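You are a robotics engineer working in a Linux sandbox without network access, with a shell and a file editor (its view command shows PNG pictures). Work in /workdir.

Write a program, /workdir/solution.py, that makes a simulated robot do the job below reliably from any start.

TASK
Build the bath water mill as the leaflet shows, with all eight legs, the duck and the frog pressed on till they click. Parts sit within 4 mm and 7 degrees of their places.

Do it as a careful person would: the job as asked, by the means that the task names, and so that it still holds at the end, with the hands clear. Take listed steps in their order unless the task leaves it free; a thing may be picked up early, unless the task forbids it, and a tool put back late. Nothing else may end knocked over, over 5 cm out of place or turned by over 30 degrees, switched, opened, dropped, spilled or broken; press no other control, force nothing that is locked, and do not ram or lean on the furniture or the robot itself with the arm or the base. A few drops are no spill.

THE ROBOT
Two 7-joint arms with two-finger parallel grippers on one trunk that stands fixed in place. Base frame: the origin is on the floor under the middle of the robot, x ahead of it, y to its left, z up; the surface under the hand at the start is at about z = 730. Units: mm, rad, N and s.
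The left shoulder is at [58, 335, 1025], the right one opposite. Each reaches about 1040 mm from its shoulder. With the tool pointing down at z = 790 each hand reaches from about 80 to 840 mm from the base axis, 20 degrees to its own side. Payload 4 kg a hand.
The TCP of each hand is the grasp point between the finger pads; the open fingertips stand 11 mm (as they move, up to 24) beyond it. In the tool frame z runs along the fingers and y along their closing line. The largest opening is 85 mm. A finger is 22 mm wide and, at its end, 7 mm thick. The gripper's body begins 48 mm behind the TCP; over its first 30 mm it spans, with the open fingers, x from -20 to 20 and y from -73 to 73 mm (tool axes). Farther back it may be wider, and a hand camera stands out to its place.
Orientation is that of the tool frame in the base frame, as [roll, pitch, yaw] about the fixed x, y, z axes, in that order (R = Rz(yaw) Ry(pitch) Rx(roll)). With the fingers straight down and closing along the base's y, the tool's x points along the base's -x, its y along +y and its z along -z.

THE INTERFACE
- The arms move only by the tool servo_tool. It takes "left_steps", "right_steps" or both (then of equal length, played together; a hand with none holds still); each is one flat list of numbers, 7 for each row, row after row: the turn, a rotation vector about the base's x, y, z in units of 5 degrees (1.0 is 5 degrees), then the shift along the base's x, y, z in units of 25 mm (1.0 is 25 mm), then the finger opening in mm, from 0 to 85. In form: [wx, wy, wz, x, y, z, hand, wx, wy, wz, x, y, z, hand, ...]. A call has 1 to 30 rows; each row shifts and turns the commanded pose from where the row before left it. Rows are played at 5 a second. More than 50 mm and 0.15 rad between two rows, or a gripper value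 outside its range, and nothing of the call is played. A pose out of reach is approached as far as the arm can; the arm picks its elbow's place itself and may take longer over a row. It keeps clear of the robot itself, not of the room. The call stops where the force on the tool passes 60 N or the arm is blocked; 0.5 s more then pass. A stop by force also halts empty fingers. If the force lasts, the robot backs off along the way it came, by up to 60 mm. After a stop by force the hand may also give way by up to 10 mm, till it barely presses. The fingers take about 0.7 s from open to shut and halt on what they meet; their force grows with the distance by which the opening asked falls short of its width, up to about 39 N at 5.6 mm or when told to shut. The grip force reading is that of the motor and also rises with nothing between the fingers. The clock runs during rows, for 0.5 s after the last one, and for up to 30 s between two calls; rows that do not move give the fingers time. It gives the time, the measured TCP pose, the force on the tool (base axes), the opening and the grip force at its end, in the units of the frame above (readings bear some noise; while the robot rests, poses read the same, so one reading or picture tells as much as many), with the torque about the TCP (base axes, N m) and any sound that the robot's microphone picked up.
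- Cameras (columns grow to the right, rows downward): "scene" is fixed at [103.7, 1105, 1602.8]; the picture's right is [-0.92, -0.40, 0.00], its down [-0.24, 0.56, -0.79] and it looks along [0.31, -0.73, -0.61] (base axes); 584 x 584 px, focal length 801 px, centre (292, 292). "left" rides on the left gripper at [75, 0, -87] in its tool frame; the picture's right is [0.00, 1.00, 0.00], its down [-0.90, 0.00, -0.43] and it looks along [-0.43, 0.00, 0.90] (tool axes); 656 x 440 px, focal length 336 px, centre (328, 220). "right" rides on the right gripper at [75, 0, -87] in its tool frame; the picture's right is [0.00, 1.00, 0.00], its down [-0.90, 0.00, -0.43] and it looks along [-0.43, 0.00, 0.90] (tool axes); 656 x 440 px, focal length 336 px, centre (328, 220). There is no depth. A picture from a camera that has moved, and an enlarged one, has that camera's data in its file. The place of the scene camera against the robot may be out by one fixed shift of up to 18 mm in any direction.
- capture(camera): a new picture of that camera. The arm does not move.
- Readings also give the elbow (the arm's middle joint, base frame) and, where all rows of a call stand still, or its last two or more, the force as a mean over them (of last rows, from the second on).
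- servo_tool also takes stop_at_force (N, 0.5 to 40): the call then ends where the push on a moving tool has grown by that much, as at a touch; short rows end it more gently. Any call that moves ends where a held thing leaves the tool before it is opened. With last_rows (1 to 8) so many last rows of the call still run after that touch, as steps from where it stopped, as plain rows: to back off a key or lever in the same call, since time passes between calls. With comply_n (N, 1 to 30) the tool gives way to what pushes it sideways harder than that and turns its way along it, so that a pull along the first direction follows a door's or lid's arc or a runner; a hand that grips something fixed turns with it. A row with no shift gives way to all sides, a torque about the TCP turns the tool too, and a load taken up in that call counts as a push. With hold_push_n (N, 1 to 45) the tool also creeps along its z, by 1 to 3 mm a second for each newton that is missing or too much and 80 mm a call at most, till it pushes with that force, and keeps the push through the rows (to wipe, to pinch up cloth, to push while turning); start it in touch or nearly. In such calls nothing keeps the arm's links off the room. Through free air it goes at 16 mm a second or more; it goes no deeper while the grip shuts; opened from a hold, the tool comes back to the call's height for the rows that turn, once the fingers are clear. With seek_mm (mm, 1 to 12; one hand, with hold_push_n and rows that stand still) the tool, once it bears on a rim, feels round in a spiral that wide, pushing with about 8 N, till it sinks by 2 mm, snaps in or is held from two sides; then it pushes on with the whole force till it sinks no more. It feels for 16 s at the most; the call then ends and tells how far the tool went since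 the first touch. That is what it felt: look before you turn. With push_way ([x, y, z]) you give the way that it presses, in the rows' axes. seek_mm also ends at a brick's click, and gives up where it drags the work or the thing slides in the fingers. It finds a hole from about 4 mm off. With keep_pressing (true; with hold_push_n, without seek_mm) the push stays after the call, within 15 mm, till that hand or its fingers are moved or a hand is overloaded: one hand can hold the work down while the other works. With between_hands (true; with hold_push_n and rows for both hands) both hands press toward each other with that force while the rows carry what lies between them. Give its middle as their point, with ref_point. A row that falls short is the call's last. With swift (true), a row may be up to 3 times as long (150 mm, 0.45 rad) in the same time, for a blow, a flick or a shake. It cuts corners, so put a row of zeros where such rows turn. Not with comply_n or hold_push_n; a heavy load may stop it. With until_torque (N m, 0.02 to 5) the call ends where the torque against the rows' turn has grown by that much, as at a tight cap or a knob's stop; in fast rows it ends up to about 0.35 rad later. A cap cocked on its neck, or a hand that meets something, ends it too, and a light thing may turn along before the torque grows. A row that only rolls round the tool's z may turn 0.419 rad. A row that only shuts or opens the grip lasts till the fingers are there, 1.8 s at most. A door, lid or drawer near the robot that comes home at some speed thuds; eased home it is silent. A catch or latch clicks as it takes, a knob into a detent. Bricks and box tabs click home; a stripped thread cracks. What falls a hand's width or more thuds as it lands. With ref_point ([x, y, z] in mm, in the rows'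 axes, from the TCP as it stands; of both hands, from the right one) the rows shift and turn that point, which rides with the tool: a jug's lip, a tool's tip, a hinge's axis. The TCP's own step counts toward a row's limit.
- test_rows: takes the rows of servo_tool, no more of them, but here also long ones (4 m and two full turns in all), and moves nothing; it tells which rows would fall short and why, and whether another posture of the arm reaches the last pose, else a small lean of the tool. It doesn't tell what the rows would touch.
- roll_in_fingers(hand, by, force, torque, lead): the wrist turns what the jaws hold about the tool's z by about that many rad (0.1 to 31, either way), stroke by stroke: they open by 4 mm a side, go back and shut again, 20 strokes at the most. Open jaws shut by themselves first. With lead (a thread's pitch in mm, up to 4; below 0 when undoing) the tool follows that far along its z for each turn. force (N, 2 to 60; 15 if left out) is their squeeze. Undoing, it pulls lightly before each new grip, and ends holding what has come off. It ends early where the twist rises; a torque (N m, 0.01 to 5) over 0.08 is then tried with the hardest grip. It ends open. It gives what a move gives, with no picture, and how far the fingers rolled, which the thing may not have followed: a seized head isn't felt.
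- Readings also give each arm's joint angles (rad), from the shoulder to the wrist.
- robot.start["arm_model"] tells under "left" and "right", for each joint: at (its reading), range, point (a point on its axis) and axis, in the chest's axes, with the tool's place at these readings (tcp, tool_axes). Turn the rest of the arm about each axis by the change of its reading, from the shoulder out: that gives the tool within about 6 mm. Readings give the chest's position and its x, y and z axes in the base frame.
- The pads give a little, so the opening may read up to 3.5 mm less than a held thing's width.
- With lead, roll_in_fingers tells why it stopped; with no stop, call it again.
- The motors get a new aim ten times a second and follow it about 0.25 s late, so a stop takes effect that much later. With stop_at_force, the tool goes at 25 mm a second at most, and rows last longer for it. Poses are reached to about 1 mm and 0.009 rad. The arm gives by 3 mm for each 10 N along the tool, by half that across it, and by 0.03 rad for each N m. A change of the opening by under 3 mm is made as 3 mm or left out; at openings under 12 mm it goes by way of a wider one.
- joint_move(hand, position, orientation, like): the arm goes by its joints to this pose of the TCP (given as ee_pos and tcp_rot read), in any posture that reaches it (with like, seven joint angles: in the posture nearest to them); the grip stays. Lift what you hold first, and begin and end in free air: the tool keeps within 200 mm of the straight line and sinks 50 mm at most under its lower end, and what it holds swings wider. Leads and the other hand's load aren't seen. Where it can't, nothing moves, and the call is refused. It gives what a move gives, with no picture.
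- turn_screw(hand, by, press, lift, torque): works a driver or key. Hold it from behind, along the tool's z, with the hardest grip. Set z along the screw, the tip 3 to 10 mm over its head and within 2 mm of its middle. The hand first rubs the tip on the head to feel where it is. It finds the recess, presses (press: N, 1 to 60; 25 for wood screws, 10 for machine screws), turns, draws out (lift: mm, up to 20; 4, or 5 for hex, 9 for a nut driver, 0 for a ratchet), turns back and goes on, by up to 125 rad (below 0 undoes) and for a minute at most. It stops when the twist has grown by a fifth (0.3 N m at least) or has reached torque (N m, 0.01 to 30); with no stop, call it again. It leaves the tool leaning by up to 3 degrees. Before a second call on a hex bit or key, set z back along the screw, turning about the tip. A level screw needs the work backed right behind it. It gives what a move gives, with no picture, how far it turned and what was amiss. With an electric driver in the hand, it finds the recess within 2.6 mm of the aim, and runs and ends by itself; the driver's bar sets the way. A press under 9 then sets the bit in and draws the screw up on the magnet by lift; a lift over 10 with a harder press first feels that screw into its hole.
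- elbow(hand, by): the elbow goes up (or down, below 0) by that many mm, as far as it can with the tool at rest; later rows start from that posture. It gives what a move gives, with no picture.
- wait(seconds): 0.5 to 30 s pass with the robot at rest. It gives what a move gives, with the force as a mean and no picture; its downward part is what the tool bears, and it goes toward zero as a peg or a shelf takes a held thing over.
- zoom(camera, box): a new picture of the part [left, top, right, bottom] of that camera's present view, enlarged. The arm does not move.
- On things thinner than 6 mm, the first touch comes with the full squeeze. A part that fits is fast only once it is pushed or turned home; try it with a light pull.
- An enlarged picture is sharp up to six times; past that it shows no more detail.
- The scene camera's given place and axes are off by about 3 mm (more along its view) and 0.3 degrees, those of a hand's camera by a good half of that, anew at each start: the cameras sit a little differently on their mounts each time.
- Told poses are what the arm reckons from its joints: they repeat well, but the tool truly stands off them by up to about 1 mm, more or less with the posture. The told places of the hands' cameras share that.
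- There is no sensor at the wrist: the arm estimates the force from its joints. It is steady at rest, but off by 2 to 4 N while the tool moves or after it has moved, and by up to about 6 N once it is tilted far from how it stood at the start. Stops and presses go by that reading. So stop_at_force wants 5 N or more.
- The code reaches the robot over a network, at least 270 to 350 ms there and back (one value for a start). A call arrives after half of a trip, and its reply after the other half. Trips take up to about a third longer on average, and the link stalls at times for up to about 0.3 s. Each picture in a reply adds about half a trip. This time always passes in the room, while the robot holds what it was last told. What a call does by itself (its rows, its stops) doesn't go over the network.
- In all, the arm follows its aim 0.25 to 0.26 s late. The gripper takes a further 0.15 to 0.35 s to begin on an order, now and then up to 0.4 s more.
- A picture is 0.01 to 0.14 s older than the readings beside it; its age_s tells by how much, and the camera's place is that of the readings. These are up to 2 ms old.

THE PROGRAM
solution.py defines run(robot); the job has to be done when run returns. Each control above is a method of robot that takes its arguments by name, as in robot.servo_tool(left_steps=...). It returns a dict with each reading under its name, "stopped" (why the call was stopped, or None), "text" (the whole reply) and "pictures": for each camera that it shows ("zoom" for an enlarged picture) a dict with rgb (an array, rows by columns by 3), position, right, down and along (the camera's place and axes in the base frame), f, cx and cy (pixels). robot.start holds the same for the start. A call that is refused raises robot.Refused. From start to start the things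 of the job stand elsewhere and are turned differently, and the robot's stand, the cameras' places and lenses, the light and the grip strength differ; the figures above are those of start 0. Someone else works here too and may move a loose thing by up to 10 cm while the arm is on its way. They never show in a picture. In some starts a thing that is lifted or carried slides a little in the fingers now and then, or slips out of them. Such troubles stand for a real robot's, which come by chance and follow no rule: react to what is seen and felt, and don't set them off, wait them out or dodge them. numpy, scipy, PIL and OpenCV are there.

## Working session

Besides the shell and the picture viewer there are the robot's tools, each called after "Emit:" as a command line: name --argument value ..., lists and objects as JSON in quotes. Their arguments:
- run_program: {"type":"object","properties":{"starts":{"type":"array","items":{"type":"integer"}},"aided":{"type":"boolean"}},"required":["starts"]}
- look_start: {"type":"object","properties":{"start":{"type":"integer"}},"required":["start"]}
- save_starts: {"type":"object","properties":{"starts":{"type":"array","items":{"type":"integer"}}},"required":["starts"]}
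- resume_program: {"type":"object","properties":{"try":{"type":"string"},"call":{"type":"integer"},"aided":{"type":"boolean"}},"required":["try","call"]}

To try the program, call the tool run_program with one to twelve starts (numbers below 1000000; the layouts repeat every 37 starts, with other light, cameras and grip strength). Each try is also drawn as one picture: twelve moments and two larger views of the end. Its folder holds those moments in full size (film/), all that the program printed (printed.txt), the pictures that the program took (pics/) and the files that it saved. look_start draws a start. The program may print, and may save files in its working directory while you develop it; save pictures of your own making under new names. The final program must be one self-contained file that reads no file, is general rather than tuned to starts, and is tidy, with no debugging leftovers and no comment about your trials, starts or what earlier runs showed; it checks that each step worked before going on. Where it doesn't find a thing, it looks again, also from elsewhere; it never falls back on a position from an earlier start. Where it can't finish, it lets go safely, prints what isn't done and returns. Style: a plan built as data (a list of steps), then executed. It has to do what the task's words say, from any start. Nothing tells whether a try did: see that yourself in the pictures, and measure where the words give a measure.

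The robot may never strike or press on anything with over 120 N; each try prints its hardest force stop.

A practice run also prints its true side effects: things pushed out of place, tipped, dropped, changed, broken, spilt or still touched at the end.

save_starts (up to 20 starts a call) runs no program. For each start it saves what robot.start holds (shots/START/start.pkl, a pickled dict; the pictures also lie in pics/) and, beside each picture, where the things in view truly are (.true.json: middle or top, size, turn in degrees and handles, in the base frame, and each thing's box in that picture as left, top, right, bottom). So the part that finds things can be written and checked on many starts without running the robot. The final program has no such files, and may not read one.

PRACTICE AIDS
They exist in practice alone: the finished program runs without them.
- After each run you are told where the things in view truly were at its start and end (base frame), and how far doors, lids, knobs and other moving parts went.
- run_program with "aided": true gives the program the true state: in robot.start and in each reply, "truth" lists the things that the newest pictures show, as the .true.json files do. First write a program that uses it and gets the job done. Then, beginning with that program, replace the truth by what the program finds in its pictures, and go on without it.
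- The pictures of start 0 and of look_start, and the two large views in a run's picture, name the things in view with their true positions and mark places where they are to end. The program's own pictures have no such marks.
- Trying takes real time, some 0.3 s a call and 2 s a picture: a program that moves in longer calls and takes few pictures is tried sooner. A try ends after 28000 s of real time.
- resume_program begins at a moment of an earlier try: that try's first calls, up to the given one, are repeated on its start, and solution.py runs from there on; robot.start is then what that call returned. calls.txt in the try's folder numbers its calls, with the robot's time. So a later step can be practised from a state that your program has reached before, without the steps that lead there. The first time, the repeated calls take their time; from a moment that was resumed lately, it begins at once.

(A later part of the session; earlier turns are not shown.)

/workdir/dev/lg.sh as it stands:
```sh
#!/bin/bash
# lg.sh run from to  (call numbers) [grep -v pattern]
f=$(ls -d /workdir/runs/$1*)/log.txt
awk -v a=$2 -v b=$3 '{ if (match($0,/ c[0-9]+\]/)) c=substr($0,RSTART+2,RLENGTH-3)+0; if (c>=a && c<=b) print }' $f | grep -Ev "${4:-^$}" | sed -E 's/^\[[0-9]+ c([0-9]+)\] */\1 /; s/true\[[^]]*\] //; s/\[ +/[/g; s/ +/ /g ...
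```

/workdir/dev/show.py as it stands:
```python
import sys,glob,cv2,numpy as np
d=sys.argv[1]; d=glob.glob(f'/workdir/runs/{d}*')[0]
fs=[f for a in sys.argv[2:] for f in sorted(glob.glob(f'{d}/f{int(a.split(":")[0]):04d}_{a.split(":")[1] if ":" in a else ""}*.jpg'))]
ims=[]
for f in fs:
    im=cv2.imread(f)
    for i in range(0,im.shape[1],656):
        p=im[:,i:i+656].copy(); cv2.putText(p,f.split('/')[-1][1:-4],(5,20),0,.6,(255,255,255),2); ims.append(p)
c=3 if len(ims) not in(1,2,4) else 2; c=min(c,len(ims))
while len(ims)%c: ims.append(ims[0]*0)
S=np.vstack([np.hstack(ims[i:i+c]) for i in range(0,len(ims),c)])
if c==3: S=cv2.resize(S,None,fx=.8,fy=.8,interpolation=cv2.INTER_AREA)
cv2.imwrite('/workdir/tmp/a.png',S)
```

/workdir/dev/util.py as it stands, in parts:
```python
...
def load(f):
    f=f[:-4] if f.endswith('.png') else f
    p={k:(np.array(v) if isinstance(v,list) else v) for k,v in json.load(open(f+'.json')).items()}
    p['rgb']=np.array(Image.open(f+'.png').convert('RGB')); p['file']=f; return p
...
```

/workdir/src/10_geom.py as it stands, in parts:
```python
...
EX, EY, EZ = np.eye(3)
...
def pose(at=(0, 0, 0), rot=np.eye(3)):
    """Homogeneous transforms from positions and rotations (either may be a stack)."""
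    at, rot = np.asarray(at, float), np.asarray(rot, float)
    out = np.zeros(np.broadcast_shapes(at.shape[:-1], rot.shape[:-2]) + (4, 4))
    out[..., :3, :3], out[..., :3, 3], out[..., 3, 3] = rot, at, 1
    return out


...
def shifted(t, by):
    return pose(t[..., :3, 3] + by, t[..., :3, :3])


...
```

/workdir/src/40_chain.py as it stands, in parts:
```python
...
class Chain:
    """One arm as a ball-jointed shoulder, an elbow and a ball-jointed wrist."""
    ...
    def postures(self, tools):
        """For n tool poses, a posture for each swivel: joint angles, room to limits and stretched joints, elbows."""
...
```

```bash
cd /workdir && python - <<'E'
import pickle,numpy as np
s=pickle.load(open('shots/0/start.pkl','rb')); print(np.round(s['arm_model']['left']['range'],2).tolist(),np.round(s['arm_model']['right']['range'],2).tolist())
E
grep -c REFUSED runs/01[56]*/log.txt | tr '\n' ' '; echo; grep -h REFUSED $(ls runs/01[56]*/log.txt | grep -v 016_start14) | sed 's/joint_move it found no way there; nothing moved//; s/REFUSED//' | cut -c1-170 | head -40; grep -A1 REFUSED runs/016_start14/log.txt | tail -6 | cut -c1-220
```

```text
[[-3.05, 3.05], [-2.2, 2.2], [-3.05, 3.05], [0.03, 2.53], [-3.05, 3.05], [-2.04, 2.04], [-3.05, 3.05]] [[-3.05, 3.05], [-2.2, 2.2], [-3.05, 3.05], [0.03, 2.53], [-3.05, 3.05], [-2.04, 2.04], [-3.05, 3.05]]
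runs/015_start10/log.txt:0 runs/015_start11/log.txt:2 runs/015_start12/log.txt:1 runs/015_start13/log.txt:0 runs/015_start14/log.txt:2 runs/015_start15/log.txt:0 runs/015_start16/log.txt:0 runs/015_start17/log.txt:0 runs/015_start18/log.txt:2 runs/016_start0/log.txt:0 runs/016_start1/log.txt:1 runs/016_start14/log.txt:45 runs/016_start19/log.txt:0 runs/016_start20/log.txt:0 runs/016_start21/log.txt:0 runs/016_start22/log.txt:0 runs/016_start23/log.txt:0 runs/016_start24/log.txt:0 runs/016_start25/log.txt:1 runs/016_start26/log.txt:1 runs/016_start3/log.txt:0 
[505 c302]  right  [0.08, 0.93, -0.57, 1.03, 0.47, 1.29, -2.14] [0.47, 0.95, -0.63, 0.88, 0.78, 1.22, 2.25] [ 646.3 -136.7  889. ] [647.  79. 938.]
[1068 c633]  right  [-0.03, 0.87, -0.65, 1.43, 0.61, 1.3, 0.15] [0.32, 0.85, -0.65, 0.85, 0.25, 1.41, -2.12] [ 524.6 -220.3  844.6] [ 561.   68. 1004.]
[1484 c818]  right  [-0.24, 1.0, -0.63, 1.0, 0.06, 1.11, -1.83] [0.35, 0.32, -0.73, 1.65, 0.7, 1.1, 1.78] [ 707.7 -178.6  898.1] [ 445.  -20. 1056.]
[273 c142]  right  [0.59, 1.1, -0.83, 1.37, 1.44, 0.54, -0.92] [0.74, 0.88, -0.71, 1.91, 2.0, 1.14, 0.77] [454.  306.5 815.3] [448. 162. 882.]
[357 c190]  left  [-1.35, 0.69, -0.9, 2.22, 1.94, 0.09, -1.11] [-0.76, 0.78, -1.08, 2.13, 1.56, 0.8, -0.38] [489.7 521.4 861.2] [531. 384. 845.]
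[132 c55]  right  [0.89, 0.98, -0.58, 1.46, 1.47, 0.74, -1.62] [0.78, 1.1, -0.6, 1.22, 1.61, 1.34, 1.04] [400.  287.4 817.2] [599. 135. 874.]
[305 c160]  left  [-0.7, 0.66, 0.05, 2.05, -1.11, 0.7, -0.7] [-0.38, 1.21, -0.56, 1.21, -0.49, 1.36, 2.2] [479.4 477.8 812.1] [555. 140. 853.]
[1287 c730]  right  [0.09, 0.96, -0.57, 0.76, 0.46, 1.47, 0.57] [0.78, 1.01, -0.56, 0.33, 0.69, 1.67, 2.3] [ 690.2 -148.5  943.3] [ 566.  173. 1041.]
[136 c55]  left  [-0.95, 0.74, -0.29, 2.03, -1.0, 0.71, -0.64] [-0.16, 1.19, -0.57, 1.2, -0.63, 0.82, 1.92] [486.5 428.6 832.6] [670.  12. 822.]
[124 c54]  left  [-0.08, 0.8, -0.35, 1.82, -0.6, 0.68, 2.13] [0.03, 1.28, -0.55, 0.92, -0.58, 0.72, -1.49] [470.9  89.5 809. ] [750. -68. 822.]
[422 c263] REFUSED left joint_move it found no way there; nothing moved [1.67, 1.05, 1.45, 1.94, 2.68, -0.74, -1.23] [0.57, 0.64, -0.55, 1.87, 1.14, 1.35, 0.47] [480.2 165.5 914. ] [470. 145. 928.]
[426 c265] REFUSED left joint_move it found no way there; nothing moved [1.75, 1.34, 1.77, 1.92, 2.34, -1.0, -0.86] [0.67, 0.63, -0.51, 1.86, 1.13, 1.4, 0.52] [469.5 144.8 928.4] [457. 125. 941.]
[428 c267] REFUSED left joint_move it found no way there; nothing moved [1.74, 1.59, 2.04, 1.89, 2.15, -1.27, -0.64] [0.86, 0.62, -0.45, 1.82, 1.1, 1.49, 0.62] [457.4 124.8 941. ] [428.  87. 969.]
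[428 c268] REFUSED left joint_move it found no way there; nothing moved [1.74, 1.59, 2.04, 1.89, 2.15, -1.27, -0.64] [0.76, 0.62, -0.48, 1.84, 1.11, 1.44, 0.57] [457.4 124.8 941. ] [443. 106. 955.]
[430 c270] REFUSED left joint_move it found no way there; nothing moved [1.71, 1.75, 2.26, 1.88, 2.07, -1.47, -0.51] [0.86, 0.62, -0.45, 1.82, 1.1, 1.49, 0.62] [442.7 106.8 954.4] [428.  87. 969.]
[438 c272]    ! left servo_tool None left hand out of reach, approached as far as the arm can: row 5 (row 5: the arm would meet the robot's body; short by 13 [431.3  87.4 863.2] [-1.9 -0.2  1.4]
```

```bash
cd /workdir && sed -n '/^20[0-3] /p' runs/016_start14/calls.txt; cat > solution.py <<'E'
import numpy as np
from scipy.spatial.transform import Rotation
def run(robot):
    s=robot.start
    def show(tag,r): print(tag,np.round(r['left_joint angles'],2).tolist(),np.round(r['left_ee_pos']).tolist(),np.round(r['left_elbow']).tolist(),r.get('stopped'),len(r.get('truth',[])))
    show('start',s)
    def jm(tag,r,dz=0,like=None,d=(0,0,0)):
        try:
            k={} if like is None else {'like':list(map(float,like))}
            r=robot.joint_move(hand='left',position=(np.array(r['left_ee_pos'])+(0,0,dz)+d).tolist(),orientation=list(r['left_tcp_rot']),**k); show(tag,r)
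        except robot.Refused as e: print(tag,'refused',e)
        return r
    good=[-1.4,0.76,-1.23,2.2,1.41,0.42,-0.55]
    r=jm('same pose, good like',s,0,good)
    r=jm('up 20, own like',r,20,r['left_joint angles'])
    r=jm('up 40, good like',r,40,good)
    r=jm('down 60, no like',r,-60)
    for by in (-40,-40):
        r=robot.elbow(hand='left',by=by); show(f'elbow {by}',r)
    r=jm('same pose, good like',r,0,good)
    r=robot.zoom(camera='scene',box=[0,0,60,60]); print([t['name'][:12] for t in r['truth']])
    r=robot.zoom(camera='right',box=[0,0,80,60]); print([t['name'][:12] for t in r['truth']])
    r=robot.zoom(camera='left',box=[0,0,80,60]); print([t['name'][:12] for t in r['truth']])
E
```

```text
200 382.8 s servo_tool
201 383.1 s capture
202 385.6 s servo_tool
203 388.3 s servo_tool
```

Emit:
resume_program --try "016_start14" --call 202 --aided true

```text
start 14: the program ran to its end; ended at 405 s after 10 calls; force stops 0; side effects: wm low0 is still touched; picture: runs/017_start14/film.png
truly, at the start (base frame, mm): water mill base middle [545.0, 91.0, 744.0], turned -16.0 degrees; yellow notched beam middle [560.0, 370.0, 755.0], turned -90.0 degrees; yellow notched beam middle [610.0, 347.0, 755.0], turned -98.0 degrees; orange paddle wheel middle [556.0, -124.0, 774.0], turned -91.0 degrees; pink paddle wheel middle [555.0, -231.0, 774.0], turned -91.0 degrees; white mill deck middle [660.0, -208.0, 764.0], turned -91.0 degrees; blue mill hopper middle [433.0, -115.0, 766.0], turned -91.0 degrees; blue mill hopper middle [399.0, -207.0, 764.0], turned 76.0 degrees; red mill leg middle [511.0, 520.0, 740.0], turned 173.0 degrees; green mill leg middle [590.0, 519.0, 740.0], turned 45.0 degrees; red mill leg middle [393.0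, 478.0, 746.0], turned 109.0 degrees; green mill leg middle [512.0, 394.0, 749.0], turned -54.0 degrees; red mill leg middle [463.0, 326.0, 749.0], turned -28.0 degrees; green mill leg middle [437.0, 421.0, 749.0], turned 47.0 degrees; red mill leg middle [363.0, 333.0, 740.0], turned 87.0 degrees; green mill leg middle [501.0, 196.0, 740.0], turned 86.0 degrees
truly, at the end (base frame, mm): water mill base middle [545.0, 91.0, 744.0], turned -16.0 degrees; yellow notched beam middle [560.0, 370.0, 755.0], turned -90.0 degrees; yellow notched beam middle [610.0, 347.0, 755.0], turned -98.0 degrees; orange paddle wheel middle [556.0, -124.0, 774.0], turned -91.0 degrees; pink paddle wheel middle [555.0, -231.0, 774.0], turned -91.0 degrees; white mill deck middle [660.0, -208.0, 764.0], turned -91.0 degrees; blue mill hopper middle [433.0, -115.0, 766.0], turned -91.0 degrees; blue mill hopper middle [399.0, -207.0, 764.0], turned 76.0 degrees; red mill leg middle [510.0, 519.0, 832.0], turned 79.0 degrees; green mill leg middle [590.0, 519.0, 740.0], turned 45.0 degrees; red mill leg middle [652.0, 119.0, 777.0], turned 23.0 degrees; green mill leg middle [513.0, 394.0, 749.0], turned -54.0 degrees; red mill leg middle [469.0, 171.0, 777.0], turned -57.0 degrees; green mill leg middle [437.0, 421.0, 749.0], turned 47.0 degrees; red mill leg middle [632.0, 50.0, 777.0], turned -151.0 degrees; green mill leg middle [501.0, 196.0, 740.0], turned 85.0 degrees
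start [-1.14, 0.47, -0.57, 2.19, 2.0, -0.19, -1.25] [489.0, 521.0, 891.0] [134.0, 504.0, 1401.0] None 16
same pose, good like refused it found no way there; nothing moved
up 20, own like [-1.09, 0.4, -0.5, 2.17, 2.13, -0.28, -1.42] [489.0, 522.0, 912.0] [129.0, 477.0, 1413.0] None 16
up 40, good like refused it found no way there; nothing moved
down 60, no like [-0.69, 0.51, 0.02, 2.24, 1.43, -0.45, -0.71] [489.0, 522.0, 852.0] [214.0, 464.0, 1393.0] None 16
elbow -40 [-0.05, 0.66, 0.93, 2.26, 1.44, -0.97, -0.82] [489.0, 522.0, 852.0] [323.0, 351.0, 1353.0] None 16
elbow -40 [0.08, 0.8, 1.17, 2.26, 1.44, -1.18, -0.86] [489.0, 522.0, 852.0] [364.0, 315.0, 1315.0] None 16
same pose, good like [-1.42, 0.81, -1.06, 2.21, 1.78, 0.26, -0.9] [488.0, 522.0, 852.0] [96.0, 630.0, 1318.0] None 16
['water mill b', 'yellow notch', 'yellow notch', 'orange paddl', 'pink paddle ', 'white mill d', 'blue mill ho', 'blue mill ho', 'red mill leg', 'green mill l', 'red mill leg', 'green mill l', 'red mill leg', 'green mill l', 'red mill leg', 'green mill l']
['water mill b', 'yellow notch', 'yellow notch', 'orange paddl', 'pink paddle ', 'white mill d', 'blue mill ho', 'blue mill ho', 'red mill leg', 'green mill l', 'red mill leg', 'green mill l', 'red mill leg', 'green mill l', 'red mill leg', 'green mill l']
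['water mill b', 'yellow notch', 'yellow notch', 'orange paddl', 'pink paddle ', 'white mill d', 'blue mill ho', 'blue mill ho', 'red mill leg', 'green mill l', 'red mill leg', 'green mill l', 'red mill leg', 'green mill l', 'red mill leg', 'green mill l']
```

```bash
cd /workdir && cat src/10* src/40* > solution.py && python - <<'E' >> solution.py
import pickle
s=pickle.load(open('shots/14/start.pkl','rb'))
import numpy as np
print('MODEL=',{k:np.array(v).tolist() for k,v in s['arm_model']['left'].items()}); print('CH=',np.array(s['chest position']).tolist(),',',np.array(s['chest axes']).tolist())
E
cat >> solution.py <<'E'
def run(robot):
    s=robot.start; c=Chain(MODEL,pose(CH[0],np.array(CH[1]).T))
    P,R,q0=list(s['left_ee_pos']),list(s['left_tcp_rot']),list(s['left_joint angles'])
    T=pose(P,Rotation.from_euler('xyz',R).as_matrix())
    def jm(like,P=P):
        try: return np.round(robot.joint_move(hand='left',position=P,orientation=R,like=list(map(float,like)))['left_joint angles'],2).tolist()
        except robot.Refused: return None
    for dz in (0,-60):
        q=c.postures(shifted(T,dz*EZ)[None])[0][0]
        for k in range(1,9):
            r=jm(q[k],[P[0],P[1],P[2]+dz]); back=r and jm(q0)
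            print(dz,q[k].round(2).tolist(),'->',r,'back',back and 1)
E
```

```text
(no output)
```

Emit:
resume_program --try "016_start14" --call 202

```text
start 14: the program ran to its end; ended at 456 s after 25 calls; force stops 0; side effects: wm low0 is still touched; picture: runs/018_start14/film.png
truly, at the start (base frame, mm): water mill base middle [545.0, 91.0, 744.0], turned -16.0 degrees; yellow notched beam middle [560.0, 370.0, 755.0], turned -90.0 degrees; yellow notched beam middle [610.0, 347.0, 755.0], turned -98.0 degrees; orange paddle wheel middle [556.0, -124.0, 774.0], turned -91.0 degrees; pink paddle wheel middle [555.0, -231.0, 774.0], turned -91.0 degrees; white mill deck middle [660.0, -208.0, 764.0], turned -91.0 degrees; blue mill hopper middle [433.0, -115.0, 766.0], turned -91.0 degrees; blue mill hopper middle [399.0, -207.0, 764.0], turned 76.0 degrees; red mill leg middle [511.0, 520.0, 740.0], turned 173.0 degrees; green mill leg middle [590.0, 519.0, 740.0], turned 45.0 degrees; red mill leg middle [393.0, 478.0, 746.0], turned 109.0 degrees; green mill leg middle [512.0, 394.0, 749.0], turned -54.0 degrees; red mill leg middle [463.0, 326.0, 749.0], turned -28.0 degrees; green mill leg middle [437.0, 421.0, 749.0], turned 47.0 degrees; red mill leg middle [363.0, 333.0, 740.0], turned 87.0 degrees; green mill leg middle [501.0, 196.0, 740.0], turned 86.0 degrees
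truly, at the end (base frame, mm): water mill base middle [545.0, 91.0, 744.0], turned -16.0 degrees; yellow notched beam middle [560.0, 370.0, 755.0], turned -90.0 degrees; yellow notched beam middle [610.0, 347.0, 755.0], turned -98.0 degrees; orange paddle wheel middle [556.0, -124.0, 774.0], turned -91.0 degrees; pink paddle wheel middle [555.0, -231.0, 774.0], turned -91.0 degrees; white mill deck middle [660.0, -208.0, 764.0], turned -91.0 degrees; blue mill hopper middle [433.0, -115.0, 766.0], turned -91.0 degrees; blue mill hopper middle [399.0, -207.0, 764.0], turned 76.0 degrees; red mill leg middle [511.0, 519.0, 872.0], turned 68.0 degrees; green mill leg middle [590.0, 519.0, 740.0], turned 45.0 degrees; red mill leg middle [652.0, 119.0, 777.0], turned 23.0 degrees; green mill leg middle [513.0, 394.0, 749.0], turned -54.0 degrees; red mill leg middle [469.0, 171.0, 777.0], turned -57.0 degrees; green mill leg middle [437.0, 421.0, 749.0], turned 47.0 degrees; red mill leg middle [632.0, 50.0, 777.0], turned -151.0 degrees; green mill leg middle [501.0, 196.0, 740.0], turned 85.0 degrees
0 [-1.55, 1.34, -1.83, 2.22, 1.61, 1.13, -0.68] -> [-1.53, 1.32, -1.75, 2.18, 1.64, 1.06, -0.67] back 1
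0 [-1.59, 1.15, -1.67, 2.22, 1.56, 0.87, -0.68] -> [-1.56, 1.14, -1.59, 2.17, 1.58, 0.82, -0.66] back 1
0 [-1.59, 0.95, -1.49, 2.22, 1.51, 0.61, -0.67] -> [-1.56, 0.96, -1.42, 2.18, 1.52, 0.56, -0.64] back 1
0 [-1.54, 0.76, -1.28, 2.22, 1.41, 0.35, -0.61] -> [-1.5, 0.76, -1.19, 2.18, 1.38, 0.3, -0.55] back 1
0 [-1.42, 0.59, -1.01, 2.22, 0.93, 0.11, -0.16] -> None back None
0 [-1.15, 0.45, -0.59, 2.22, -1.2, 0.18, 1.93] -> None back None
0 [-0.69, 0.39, 0.0, 2.22, -1.45, 0.43, 2.13] -> None back None
0 [-0.24, 0.45, 0.59, 2.22, -1.53, 0.69, 2.17] -> None back None
-60 [-1.54, 1.45, -1.7, 2.27, 1.8, 1.11, -0.73] -> [-1.51, 1.44, -1.64, 2.22, 1.83, 1.05, -0.72] back 1
-60 [-1.54, 1.26, -1.53, 2.27, 1.81, 0.85, -0.8] -> [-1.52, 1.26, -1.47, 2.23, 1.83, 0.81, -0.79] back 1
-60 [-1.52, 1.07, -1.34, 2.27, 1.85, 0.6, -0.9] -> [-1.49, 1.09, -1.3, 2.22, 1.84, 0.58, -0.86] back 1
-60 [-1.44, 0.88, -1.12, 2.27, 1.98, 0.36, -1.09] -> [-1.43, 0.92, -1.1, 2.23, 1.96, 0.36, -1.03] back 1
-60 [-1.29, 0.72, -0.84, 2.27, 2.64, 0.15, -1.8] -> [-1.28, 0.75, -0.82, 2.23, 2.61, 0.14, -1.75] back 1
-60 [-1.04, 0.61, -0.46, 2.27, -2.22, 0.23, 3.0] -> None back None
-60 [-0.69, 0.56, 0.0, 2.27, -1.91, 0.46, 2.64] -> None back None
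-60 [-0.35, 0.61, 0.46, 2.27, -1.83, 0.71, 2.5] -> None back None
```

```bash
cd /workdir && grep -E "MOVE|DONE|DOUBT|Step|SLID|BOOKED" runs/016_start20/log.txt | sed -E 's/^\[[0-9]+ c/[/; s/ +/ /g; s/ cpu.*//' | cut -c1-135 | head -64
```

```text
[37] MOVE red leg: left red leg at [385.7 347.7 768.1] z1.0 cost 0.2 w21 gap 10.0 tilt 15 lean 15 rest None
[75] DONE red leg local [-92.8 -16.8 15.2] err [2.6 1.5] todo 16
[81] MOVE red leg: left red leg at [340.1 317.4 744.8] z0.2 cost 1.3 w21 gap 7.0 tilt 43 lean 35 rest None
[112] DONE red leg local [ 95. -16.6 15.4] err [1.2 0.6] todo 15
[119] MOVE red leg: left red leg at [364.5 438.9 747.1] z-0.0 cost 2.3 w21 gap 10.0 tilt 25 lean 65 rest None
Step 2: the red leg slipped out.
[185] MOVE red leg: right red leg at [318.6 266. 740.6] z0.0 cost 5.2 w21 gap 7.0 tilt 1 lean 90 rest ([647.0, -15.0, 740.0], 0.0)
[215] MOVE red leg: right red leg at [622.4 1.1 740.3] z0.0 cost 2.0 w21 gap 10.0 tilt 35 lean 55 rest None
[259] DONE red leg local [-94.8 56.2 16.5] err [0.3 0.5] todo 14
Step 2: the red leg is not where it was.
[314] MOVE red leg: left red leg at [320.1 -94.3 740.7] z-0.0 cost 2.3 w21 gap 10.0 tilt 25 lean 65 rest None
[349] DONE red leg local [95.3 55.6 15.7] err [0.9 0.4] todo 13
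[362] MOVE beam: left beam at [573.8 319.7 754.5] z1.0 cost 1.8 w18 gap 10.0 tilt 14 lean 0 rest None
[403] DONE beam local [ 0.7 -16.8 66.4] err [1.1 0.5] todo 12
[409] MOVE beam: left green leg at [452.2 442. 747.3] z0.0 cost 4.6 w21 gap 7.0 tilt 0 lean 90 rest ([620.0, 31.0, 740.0], 0.0)
[439] MOVE beam: left green leg at [427. 366.3 747.8] z-0.0 cost 4.6 w21 gap 10.0 tilt 0 lean 90 rest ([610.0, 171.0, 740.0], 0.0)
[468] MOVE beam: left green leg at [560.3 468.5 740.1] z-0.0 cost 5.2 w21 gap 7.0 tilt 0 lean 90 rest ([650.0, 381.0, 740.0], 0.0)
[497] MOVE beam: left beam at [509.1 319.4 754.6] z1.0 cost 1.8 w18 gap 10.0 tilt 13 lean 0 rest None
[538] DONE beam local [ 0.3 55.4 66.3] err [0.7 1.2] todo 11
[549] MOVE orange wheel: right orange wheel at [ 516.1 -178.3 774.3] z-0.7 cost 0.0 w36 gap 10.0 tilt 0 lean 137 rest None
[582] DONE orange wheel local [-42.4 20.3 81.4] err [1. 0.2] todo 10
[588] MOVE pink wheel: right pink wheel at [ 521.3 -285.2 774.1] z1.0 cost 0.0 w36 gap 10.0 tilt 0 lean 2 rest None
Step 4: the pink wheel slipped out.
[651] MOVE pink wheel: left pink wheel at [630.5 55.7 765.9] z0.1 cost 0.0 w36 gap 10.0 tilt 0 lean 85 rest None
[686] DONE pink wheel local [41.9 19.9 81.5] err [0.9 0.1] todo 9
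[697] MOVE green leg: right green leg at [607.7 141. 740.4] z-0.0 cost 2.0 w21 gap 10.0 tilt 35 lean 55 rest None
[744] DONE green leg local [-95.3 -16.3 89.3] err [0.5 0.7] todo 9
[754] BOOKED pink wheel
[760] MOVE green leg: left green leg at [648.2 350.1 739.9] z0.0 cost 2.5 w21 gap 10.0 tilt 25 lean 65 rest None
[793] DONE green leg local [ 94.5 -15.8 89.6] err [0.5 0.3] todo 8
[799] BOOKED pink wheel
[805] MOVE green leg: left green leg at [364.7 219. 747.5] z0.0 cost 4.8 w21 gap 10.0 tilt 25 lean 65 rest None
[841] DONE green leg local [-95.9 56.1 89.7] err [0.9 1.9] todo 6
Step 5: the green leg is not where it was.
[897] MOVE green leg: right green leg at [447.1 131. 850.8] z1.0 cost 0.0 w21 gap 10.0 tilt 0 lean 0 rest None
Step 5: the right hand fell short.
[926] measureSLID 0.89/103 mv=[-0.3 1.7 -2. ] rot=[-28.4 -7.5 -0.1] true[mill leg] d=[-0.7 0.6 -0.4] tilt=28 yaw=25.0
Step 5: the right hand fell short.
[931] measureSLID 0.84/111 mv=[ 4.4 3.7 -6.5] rot=[ 1.3 -2.2 0. ] true[mill leg] d=[ 5.7 5.1 -6. ] tilt=21 yaw=-10.0
Step 5: the green leg is not where it was.
[1000] MOVE green leg: left green leg at [708.6 34.5 740.8] z-0.0 cost 7.2 w21 gap 4.5 tilt 19 lean 110 rest ([531.0, 230.0, 749.0], 0.
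[1036] MOVE green leg: right green leg at [499.8 229.9 748.3] z0.0 cost 2.0 w21 gap 10.0 tilt 35 lean 55 rest None
[1075] DONE green leg local [95.6 56. 90.3] err [1. 0.8] todo 6
Step 4: the pink wheel is not where it was.
Step 4: no loose pink wheel is known.
Step 4: no loose pink wheel is known.
Step 4: no loose pink wheel is known.
Step 4: no loose pink wheel is known.
Step 4: no loose pink wheel is known.
Step 4: no loose pink wheel is known.
Step 4: no loose pink wheel is known.
Step 4: no loose pink wheel is known.
Step 4: no loose pink wheel is known.
```

View /workdir/runs/016_start20/film.png

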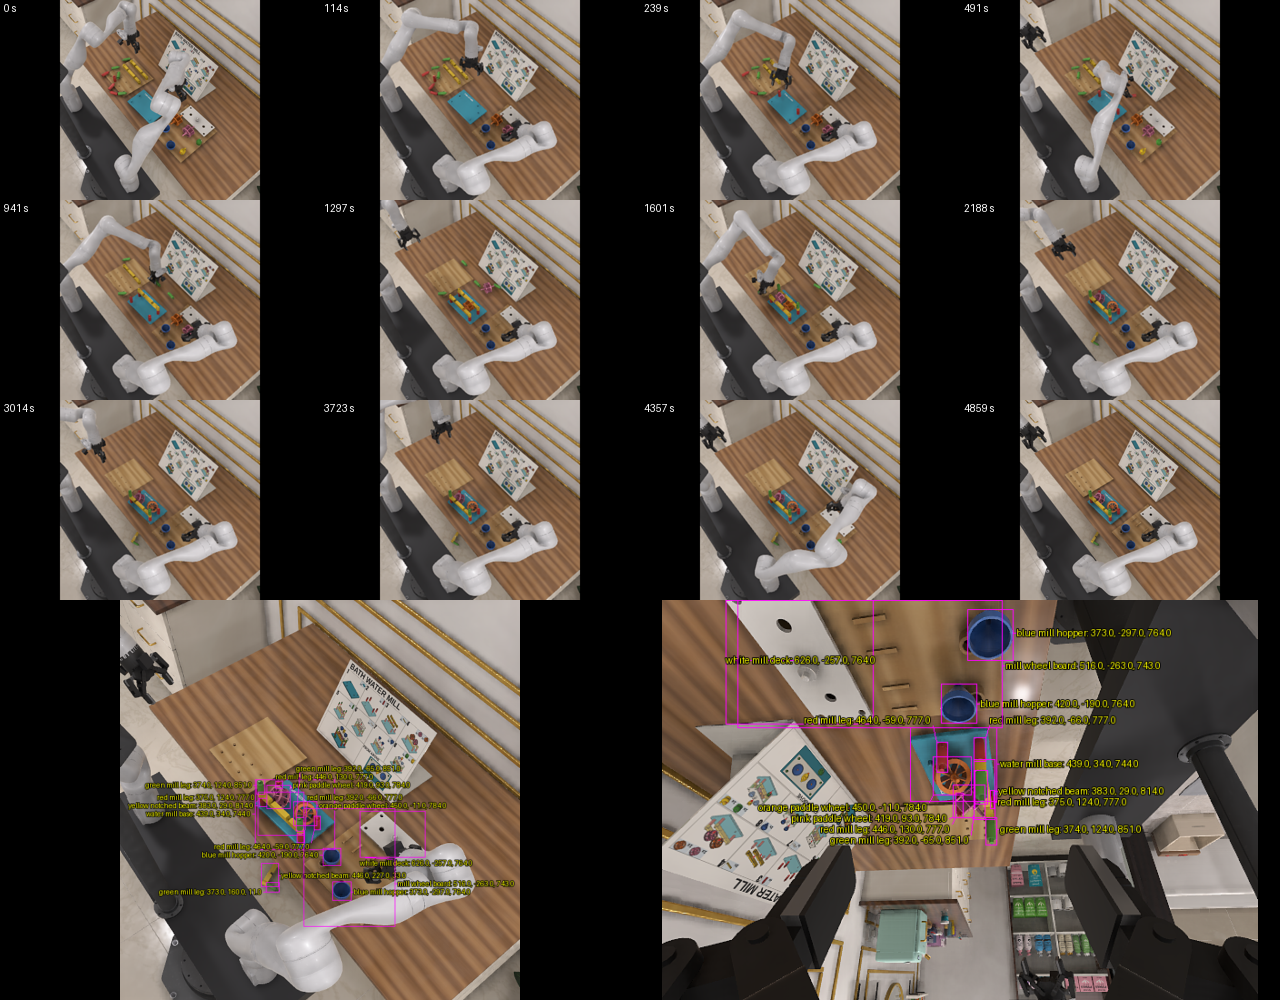

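```bash
cd /workdir && W=200 dev/lg.sh 016_start20 403 500 'watch|measure|check|confirm|shut|let go|touch' ; grep STOCK runs/016_start20/log.txt | sed -n 5,6p | grep -o "^\[[^]]*\]\|gre:[^]]*\]" | tr '\n' ' '; echo; grep -E "MOVE|DONE|DOUBT|Step|SLID|BOOKED" runs/016_start24/log.txt | sed -E 's/^\[[0-9]+ c/[/; s/ +/ /g; s/ cpu.*//' | cut -c1-135 | sed -n 16,40p
```

```text
403 DONE beam local [0.7 -16.8 66.4] err [1.1 0.5] todo 12 cpu 111 real 686
409 inspect-refine green leg 0.94/240 mv=[0.1 0.2 -0.5] turn=1 z=[0.92, -0.38, 0.0] d=[0.2 -0 -0.7] tilt=90 yaw=67.0
409 MOVE beam: left green leg at [452.2 442 747.3] z0.0 cost 4.6 w21 gap 7.0 tilt 0 lean 90 rest ([620.0, 31.0, 740.0], 0.0)
439 inspect-refine green leg 0.97/234 mv=[-0.1 1 -0.4] turn=6 z=[-0.64, -0.77, -0.0] d=[-0 0.3 -1.2] tilt=90 yaw=-40.0
439 MOVE beam: left green leg at [427 366.3 747.8] z-0.0 cost 4.6 w21 gap 10.0 tilt 0 lean 90 rest ([610.0, 171.0, 740.0], 0.0)
468 inspect-refine green leg 0.91/238 mv=[-0.5 0.3 0.5] turn=4 z=[-0.93, 0.37, -0.0] d=[0.3 -0.5 0.1] tilt=90 yaw=158.0
468 MOVE beam: left green leg at [560.3 468.5 740.1] z-0.0 cost 5.2 w21 gap 7.0 tilt 0 lean 90 rest ([650.0, 381.0, 740.0], 0.0)
497 inspect-refine beam 0.68/435 mv=[5.7 -1.7 7.1] turn=16 z=[0.22, 0.01, 0.98] d=[-0.9 -0.6 -0.4] tilt=0 yaw=-90.0
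497 MOVE beam: left beam at [509.1 319.4 754.6] z1.0 cost 1.8 w18 gap 10.0 tilt 13 lean 0 rest None
[1766 c890] gre:[462, -59, 850] gre:[390, -65, 850] gre:[448, 130, 850] gre:[447, 130, 850] [2002 c992] gre:[464, -60, 851] gre:[393, -66, 851] gre:[709, 35, 741] gre:[447, 130, 851] 
[395] MOVE orange wheel: right orange wheel at [ 533.6 -285.3 774.1] z1.0 cost 0.0 w36 gap 10.0 tilt 0 lean 8 rest None
[424] DONE orange wheel local [-42.9 20.4 80.9] err [1.7 0.5] todo 10
[430] MOVE pink wheel: right pink wheel at [ 549.5 -391.4 773.5] z-0.8 cost 0.0 w36 gap 10.0 tilt 0 lean 147 rest None
[458] DONE pink wheel local [42.1 20.6 81.2] err [1.3 0.1] todo 9
Step 5: the green leg is not where it was.
[523] MOVE green leg: left green leg at [699.3 69.2 739.4] z-0.0 cost 2.1 w21 gap 10.0 tilt 25 lean 65 rest None
[564] DONE green leg local [95.8 56.2 89.9] err [0.9 0.5] todo 8
[583] MOVE green leg: left green leg at [621. 375.8 739.9] z0.0 cost 2.4 w21 gap 10.0 tilt 25 lean 65 rest None
[619] DONE green leg local [ 95.7 -16.4 89.5] err [0.8 0.4] todo 8
[636] BOOKED pink wheel
[648] MOVE green leg: right green leg at [462.4 45.6 740. ] z-0.0 cost 4.9 w21 gap 10.0 tilt 0 lean 90 rest ([363.0, 45.0, 740.0], 0.0)
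[688] MOVE green leg: left green leg at [388.9 59.4 740.2] z-0.0 cost 1.9 w21 gap 10.0 tilt 35 lean 55 rest None
[719] DONE green leg local [-94.9 56.2 89.3] err [0.3 0.5] todo 6
[734] MOVE push green leg
[757] MOVE push green leg
Step 5: no way to take a green leg.
[811] MOVE push green leg
Step 5: no way to take a green leg.
[864] MOVE push green leg
Step 5: no way to take a green leg.
[917] MOVE push green leg
Step 5: no way to take a green leg.
[971] MOVE push green leg
Step 5: no way to take a green leg.
[1024] MOVE push green leg
```

```bash
cd /workdir && grep -E "MOVE|Step|SLID" runs/016_start24/log.txt | sed -E 's/^\[[0-9]+ c/[/; s/ +/ /g; s/ cpu.*//' | cut -c1-155 | head -9;  grep STOCK runs/016_start24/log.txt | head -3 | grep -o "^\[[^]]*\]\|gre:[^]]*\]" | tr '\n' ' '; echo; W=200 dev/lg.sh 016_start24 720 830 'watch|check|confirm|shut|let go|STOCK'; python dev/show.py 016_start24 734 757
```

```text
[37] MOVE red leg: right red leg at [380.1 33.3 740.2] z0.0 cost 2.0 w21 gap 10.0 tilt 35 lean 55 rest None
[89] MOVE red leg: left red leg at [505.9 210.1 747.9] z-0.0 cost 4.7 w21 gap 10.0 tilt 55 lean 35 rest None
[142] MOVE red leg: left red leg at [474.5 366. 739.9] z0.0 cost 6.3 w61 gap 10.0 tilt 0 lean 90 rest ([570.0, 511.0, 740.0], 0.0)
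[171] MOVE red leg: left red leg at [568.1 480.6 740. ] z-0.0 cost 1.9 w21 gap 10.0 tilt 35 lean 55 rest None
[217] MOVE red leg: right green leg at [380.2 243. 740.3] z-0.0 cost 5.5 w21 gap 4.5 tilt 15 lean 75 rest ([727.0, 85.0, 740.0], 0.0)
[251] MOVE red leg: left red leg at [384.9 313.5 740. ] z0.0 cost 6.6 w61 gap 10.0 tilt 1 lean 90 rest ([510.0, 399.0, 740.0], 0.0)
[280] MOVE red leg: left red leg at [511.5 429.7 739.6] z0.0 cost 2.1 w21 gap 7.0 tilt 34 lean 55 rest None
[319] MOVE beam: left beam at [629.5 220.1 756. ] z1.0 cost 0.0 w18 gap 10.0 tilt 0 lean 0 rest None
[354] MOVE beam: left beam at [564.1 220.2 755.3] z1.0 cost 0.1 w18 gap 10.0 tilt 1 lean 0 rest None
[44 c28] gre:[379, 242, 741] gre:[461, 45, 742] gre:[621, 374, 740] gre:[490, 247, 768] [993 c506] gre:[699, 69, 741] gre:[462, 45, 743] gre:[621, 374, 740] gre:[584, -126, 756] [1584 c796] gre:[655, -33, 851] gre:[466, -19, 851] gre:[650, -104, 851] gre:[601, -122, 756] 
728 inspect-refine green leg 0.93/183 mv=[-0.2 -0.1 0.6] turn=2 z=[0.94, 0.34, -0.01] d=[1.3 0.9 -0.2] tilt=90 yaw=110.0
734 inspect-refine green leg 0.90/184 mv=[-0.1 -0.5 -1 ] turn=3 z=[0.94, 0.33, -0.0] d=[1.2 0.4 -1.1] tilt=90 yaw=110.0
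734 MOVE push green leg
741 ! right servo_tool touch row 12 [563.5 -141.5 774.1] [-1.5 1.1 0.5]
745 pushed [array([602.2, -131.7, 755.9])]
751 inspect-refine green leg 0.95/214 mv=[-1.3 8.2 0.2] turn=18 z=[0.8, 0.61, 0.0] d=[1.9 0.5 -0.9] tilt=90 yaw=127.0
757 inspect-refine green leg 0.96/212 mv=[0.2 -0.2 -0 ] turn=1 z=[0.8, 0.61, -0.0] d=[2.1 0.3 -1 ] tilt=90 yaw=127.0
757 MOVE push green leg
Step 5: no way to take a green leg.
804 inspect-refine green leg 0.94/204 mv=[-1.1 -0.1 -0.3] turn=2 z=[0.79, 0.61, 0.01] d=[1.3 1.5 -0.9] tilt=90 yaw=127.0
811 inspect-refine green leg 0.96/206 mv=[-0.1 -0.3 0.3] turn=5 z=[0.79, 0.61, 0.01] d=[1.2 1.1 -0.6] tilt=90 yaw=127.0
811 MOVE push green leg
Step 5: no way to take a green leg.
```

View /workdir/tmp/a.png

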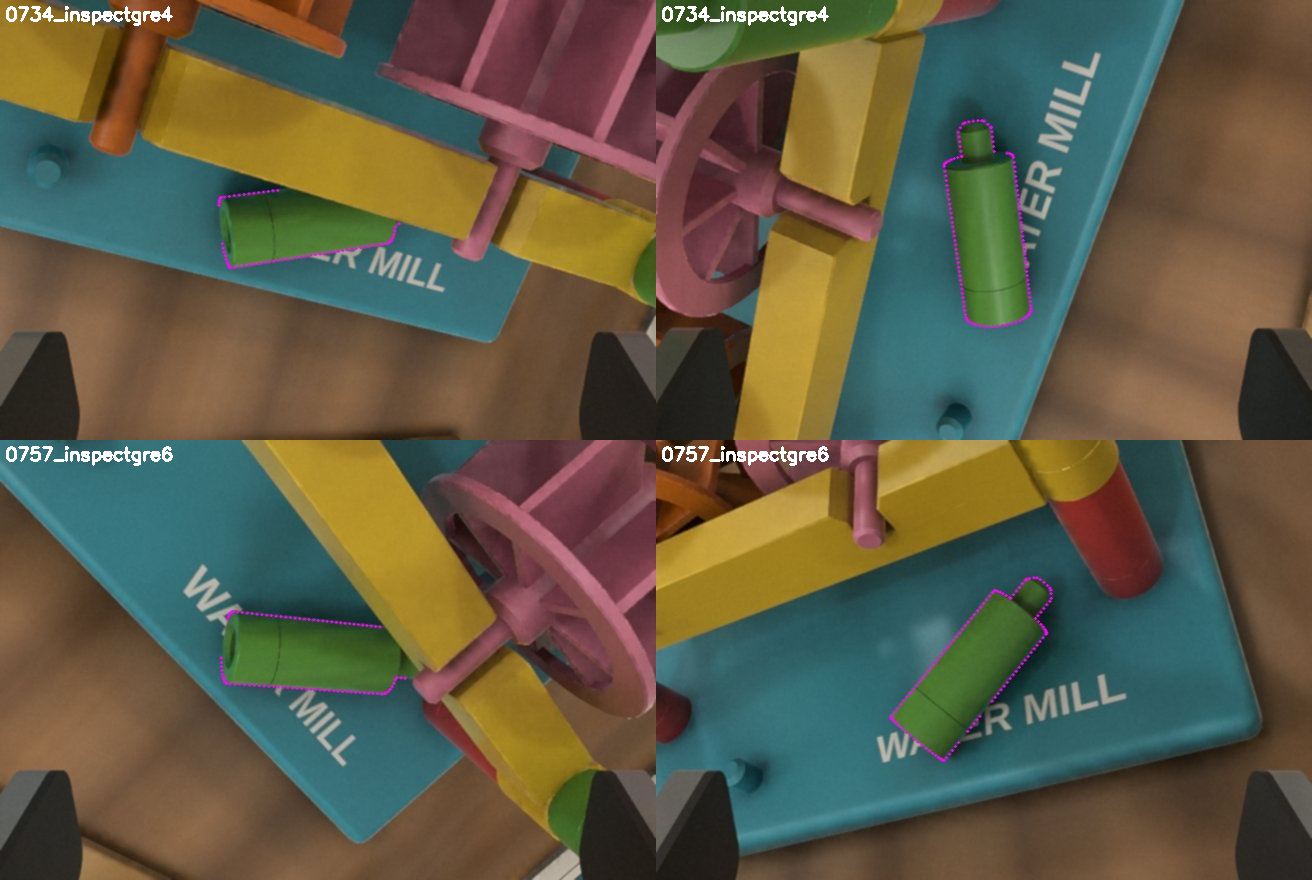

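```bash
cd /workdir && W=200 dev/lg.sh 016_start24 80 135 'watch|check'; ls runs/016_start24 | grep -E "^f0(09|1[0-3])" | tr '\n' ' '; python dev/show.py 016_start24 $(ls runs/016_start24 | grep -E "^f0(09|1[0-3]).*(confirm|measure|check)" | sed -E 's/f0*([0-9]+)_([a-z]+).*/\1:\2/' | uniq | sed -n '1,3p;$p')
```

```text
80 DONE red leg local [94.8 56.7 15.9] err [1 0.8] todo 16 cpu 50 real 311
89 inspect-refine beam 0.89/292 mv=[-0.3 1.2 -1.3] turn=3 z=[0.03, -0.01, 1.0] d=[-0.3 0.2 0.6] tilt=0 yaw=-90.0
89 inspect-refine green leg 0.85/194 mv=[0.1 1.3 0.4] turn=5 z=[-0.01, -0.0, 1.0] d=[-0.1 0.3 0.2] tilt=0 yaw=-90.0
89 inspect-refine red leg 0.93/227 mv=[0.2 0.7 -1.4] turn=5 z=[-0.25, 0.97, -0.0] d=[-0.1 0.1 -0.1] tilt=90 yaw=14.0
89 MOVE red leg: left red leg at [505.9 210.1 747.9] z-0.0 cost 4.7 w21 gap 10.0 tilt 55 lean 35 rest None
98 confirm 0.84/106 mv=[0.1 -0.4 0 ] rot=[0.5 0.2 -0.1] d=[-0 -0.4 -0.1] tilt=90 yaw=14.0
98 confirm-refine red leg 0.84/106 mv=[0.1 -0.5 0 ] turn=1 z=[-0.24, 0.97, 0.01] d=[-0 -0.4 -0.1] tilt=90 yaw=14.0
104 shut 20.7 F [-2.7 -3.6 2.1]
107 measure 0.53/111 mv=[1.4 -1 0.1] rot=[-0 -0 1.3] d=[0.4 -0.6 -0.1] tilt=89 yaw=10.0
114 measure 0.61/181 mv=[-0.4 -0.9 1.6] rot=[-0.1 -0.5 -0 ] d=[0.4 0.1 -0.1] tilt=2 yaw=-156.0
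117 measure 0.71/184 mv=[-0.2 0.2 -1.2] rot=[-0.3 0.1 0 ] d=[0 -0 -0.1] tilt=1 yaw=-156.0
120 measure 0.69/183 mv=[-0.2 -0 0.1] rot=[0.1 -0 -0 ] d=[0.9 -0.2 -0.1] tilt=1 yaw=-156.0
123 measure 0.70/182 mv=[0.3 0 -0.1] rot=[-0.1 0 -0 ] d=[0.7 0.2 -0.1] tilt=2 yaw=-156.0
125 ! left servo_tool None heard: snap [637.2 -109.3 809.1] [-4.4 2.8 22.1]
125 press 22 {} clicked=True at [637.2 -109.3 809.1] F [-4.4 2.8 22.1]
128 let go at [636.5 -108.9 809.1] F [2.4 -3.7 4 ] part [96.5 -16.7 15.3]
f0093_watch5.jpg f0098_confirm6.jpg f0098_confirmred7.jpg f0107_measure8.jpg f0114_measure0.jpg f0114_watch9.jpg f0117_measure2.jpg f0117_watch1.jpg f0120_measure4.jpg f0120_watch3.jpg f0123_measure6.jpg f0123_watch5.jpg f0136_check8.jpg f0136_watch7.jpg 
```

View /workdir/tmp/a.png

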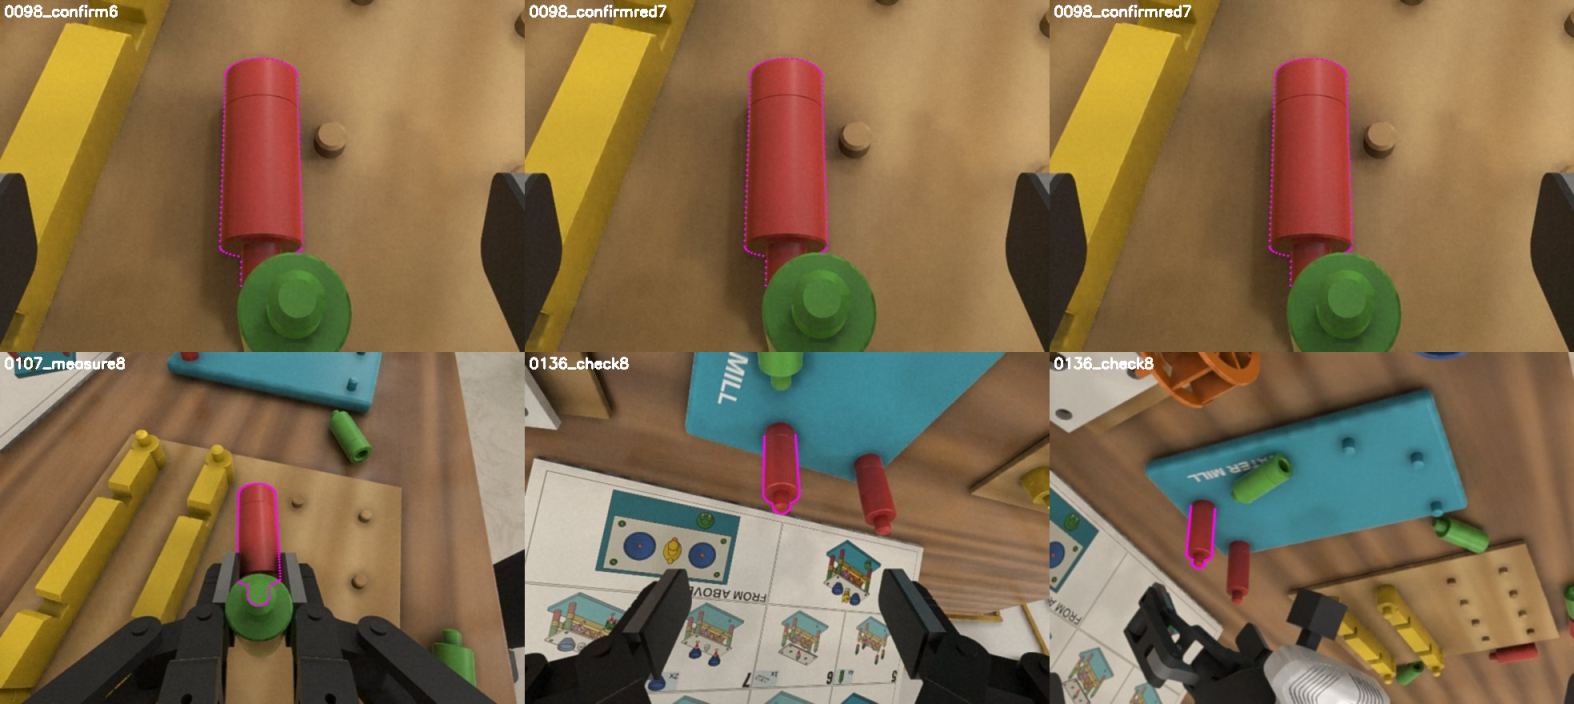

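```bash
cd /workdir && grep -E "MOVE|Step|SLID|inspect-refine beam" runs/016_start25/log.txt | sed -E 's/^\[[0-9]+ c/[/; s/ +/ /g; s/ cpu.*//; s/true\[[^]]*\]//' | cut -c1-165 | head -24;  grep STOCK runs/016_start25/log.txt | head -6 | grep -o "^\[[^]]*\]\|bea:[^]]*\]" | tr '\n' ' '; python dev/show.py 016_start25 $(grep "inspect-refine beam" runs/016_start25/log.txt | tail -1 | sed -E 's/.* c([0-9]+)\].*/\1/')
```

```text
[36] MOVE red leg: left red leg at [494.3 419.7 743.1] z-0.2 cost 2.0 w21 gap 7.0 tilt 45 lean 55 rest None
[82] MOVE red leg: left red leg at [554.6 380.6 748. ] z0.0 cost 2.2 w21 gap 10.0 tilt 35 lean 55 rest None
[125] MOVE red leg: left red leg at [467.9 318. 747.3] z0.0 cost 2.3 w21 gap 10.0 tilt 24 lean 65 rest None
[163] inspect-refine beam 0.70/409 mv=[ 0.2 0.2 -0.3] turn=8 z=[-0.17, 0.01, 0.99]  d=[ 1.4 -0.4 0.9] tilt=0 yaw=85.0
[163] inspect-refine beam 0.74/460 mv=[-0.3 0.3 -0.3] turn=1 z=[-0.03, -0.01, 1.0]  d=[0.9 0.8 0.9] tilt=0 yaw=-91.0
[169] MOVE red leg: left beam at [617.9 269.8 755.9] z1.0 cost 3.7 w18 gap 7.0 tilt 2 lean 0 rest ([450.0, 480.0, 730.0], 1.0)
[205] MOVE red leg: left hopper at [ 488.6 -143.8 747.2] z0.5 cost 3.7 w54 gap 10.0 tilt 33 lean 30 rest ([450.0, -130.0, 730.0], 1.0)
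Step 2: the hopper slipped out.
[272] MOVE red leg: right hopper at [ 475.4 -101. 747.8] z0.5 cost 3.9 w54 gap 10.0 tilt 33 lean 30 rest ([450.0, -130.0, 730.0], 1.0)
[304] MOVE push red leg
[321] MOVE red leg: left green leg at [435.5 227.3 739.7] z0.0 cost 5.1 w21 gap 7.0 tilt 1 lean 90 rest ([620.0, 571.0, 740.0], 0.0)
[350] MOVE push red leg
[376] MOVE push red leg
[397] MOVE red leg: left red leg at [481.7 128.7 740.6] z-0.0 cost 6.5 w61 gap 7.0 tilt 1 lean 90 rest ([551.0, 220.0, 749.0], 0.0)
[434] MOVE red leg: right red leg at [520. 220.2 748.4] z0.0 cost 1.9 w21 gap 10.0 tilt 35 lean 55 rest None
[479] inspect-refine beam 0.66/485 mv=[-0.6 1.1 -0.8] turn=1 z=[-0.01, 0.0, 1.0]  d=[0.7 0.7 0.8] tilt=0 yaw=60.0
[479] MOVE beam: left beam at [449.7 479.7 747.8] z1.0 cost 0.0 w18 gap 10.0 tilt 0 lean 0 rest None
Step 3: the beam slipped out.
[540] inspect-refine beam 0.73/409 mv=[-0.6 0.2 -0.1] turn=2 z=[-0.0, -0.0, 1.0]  d=[0.4 0.1 0.9] tilt=0 yaw=84.0
[540] inspect-refine beam 0.64/475 mv=[-0.6 0.3 -0.1] turn=2 z=[-0.0, -0.0, 1.0]  d=[0.5 0.1 0.9] tilt=0 yaw=84.0
[540] MOVE beam: left beam at [659.5 322.1 755.9] z1.0 cost 0.0 w18 gap 10.0 tilt 0 lean 0 rest None
[579] inspect-refine beam 0.00/551 mv=[0. 0. 0.] turn=0 z=[-0.0, -0.0, 1.0] 
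Step 3: the beam is not where it was.
[623] inspect-refine beam 0.48/559 mv=[ 1. 0.4 -4.9] turn=5 z=[-0.37, 0.16, 0.91]  d=[ 6.2 -2.3 9. ] tilt=92 yaw=65.0
[48 c28] bea:[618, 270, 756] bea:[661, 320, 756] [568 c257] bea:[450, 479, 749] bea:[661, 320, 757] [1196 c534] bea:[660, 322, 756] bea:[660, 322, 756] [1382 c617] bea:[577, 24, 814] bea:[410, 499, 754] [1508 c662] bea:[576, 24, 814] bea:[407, 501, 756] [1671 c722] bea:[576, 24, 814] bea:[414, 500, 746] 
```

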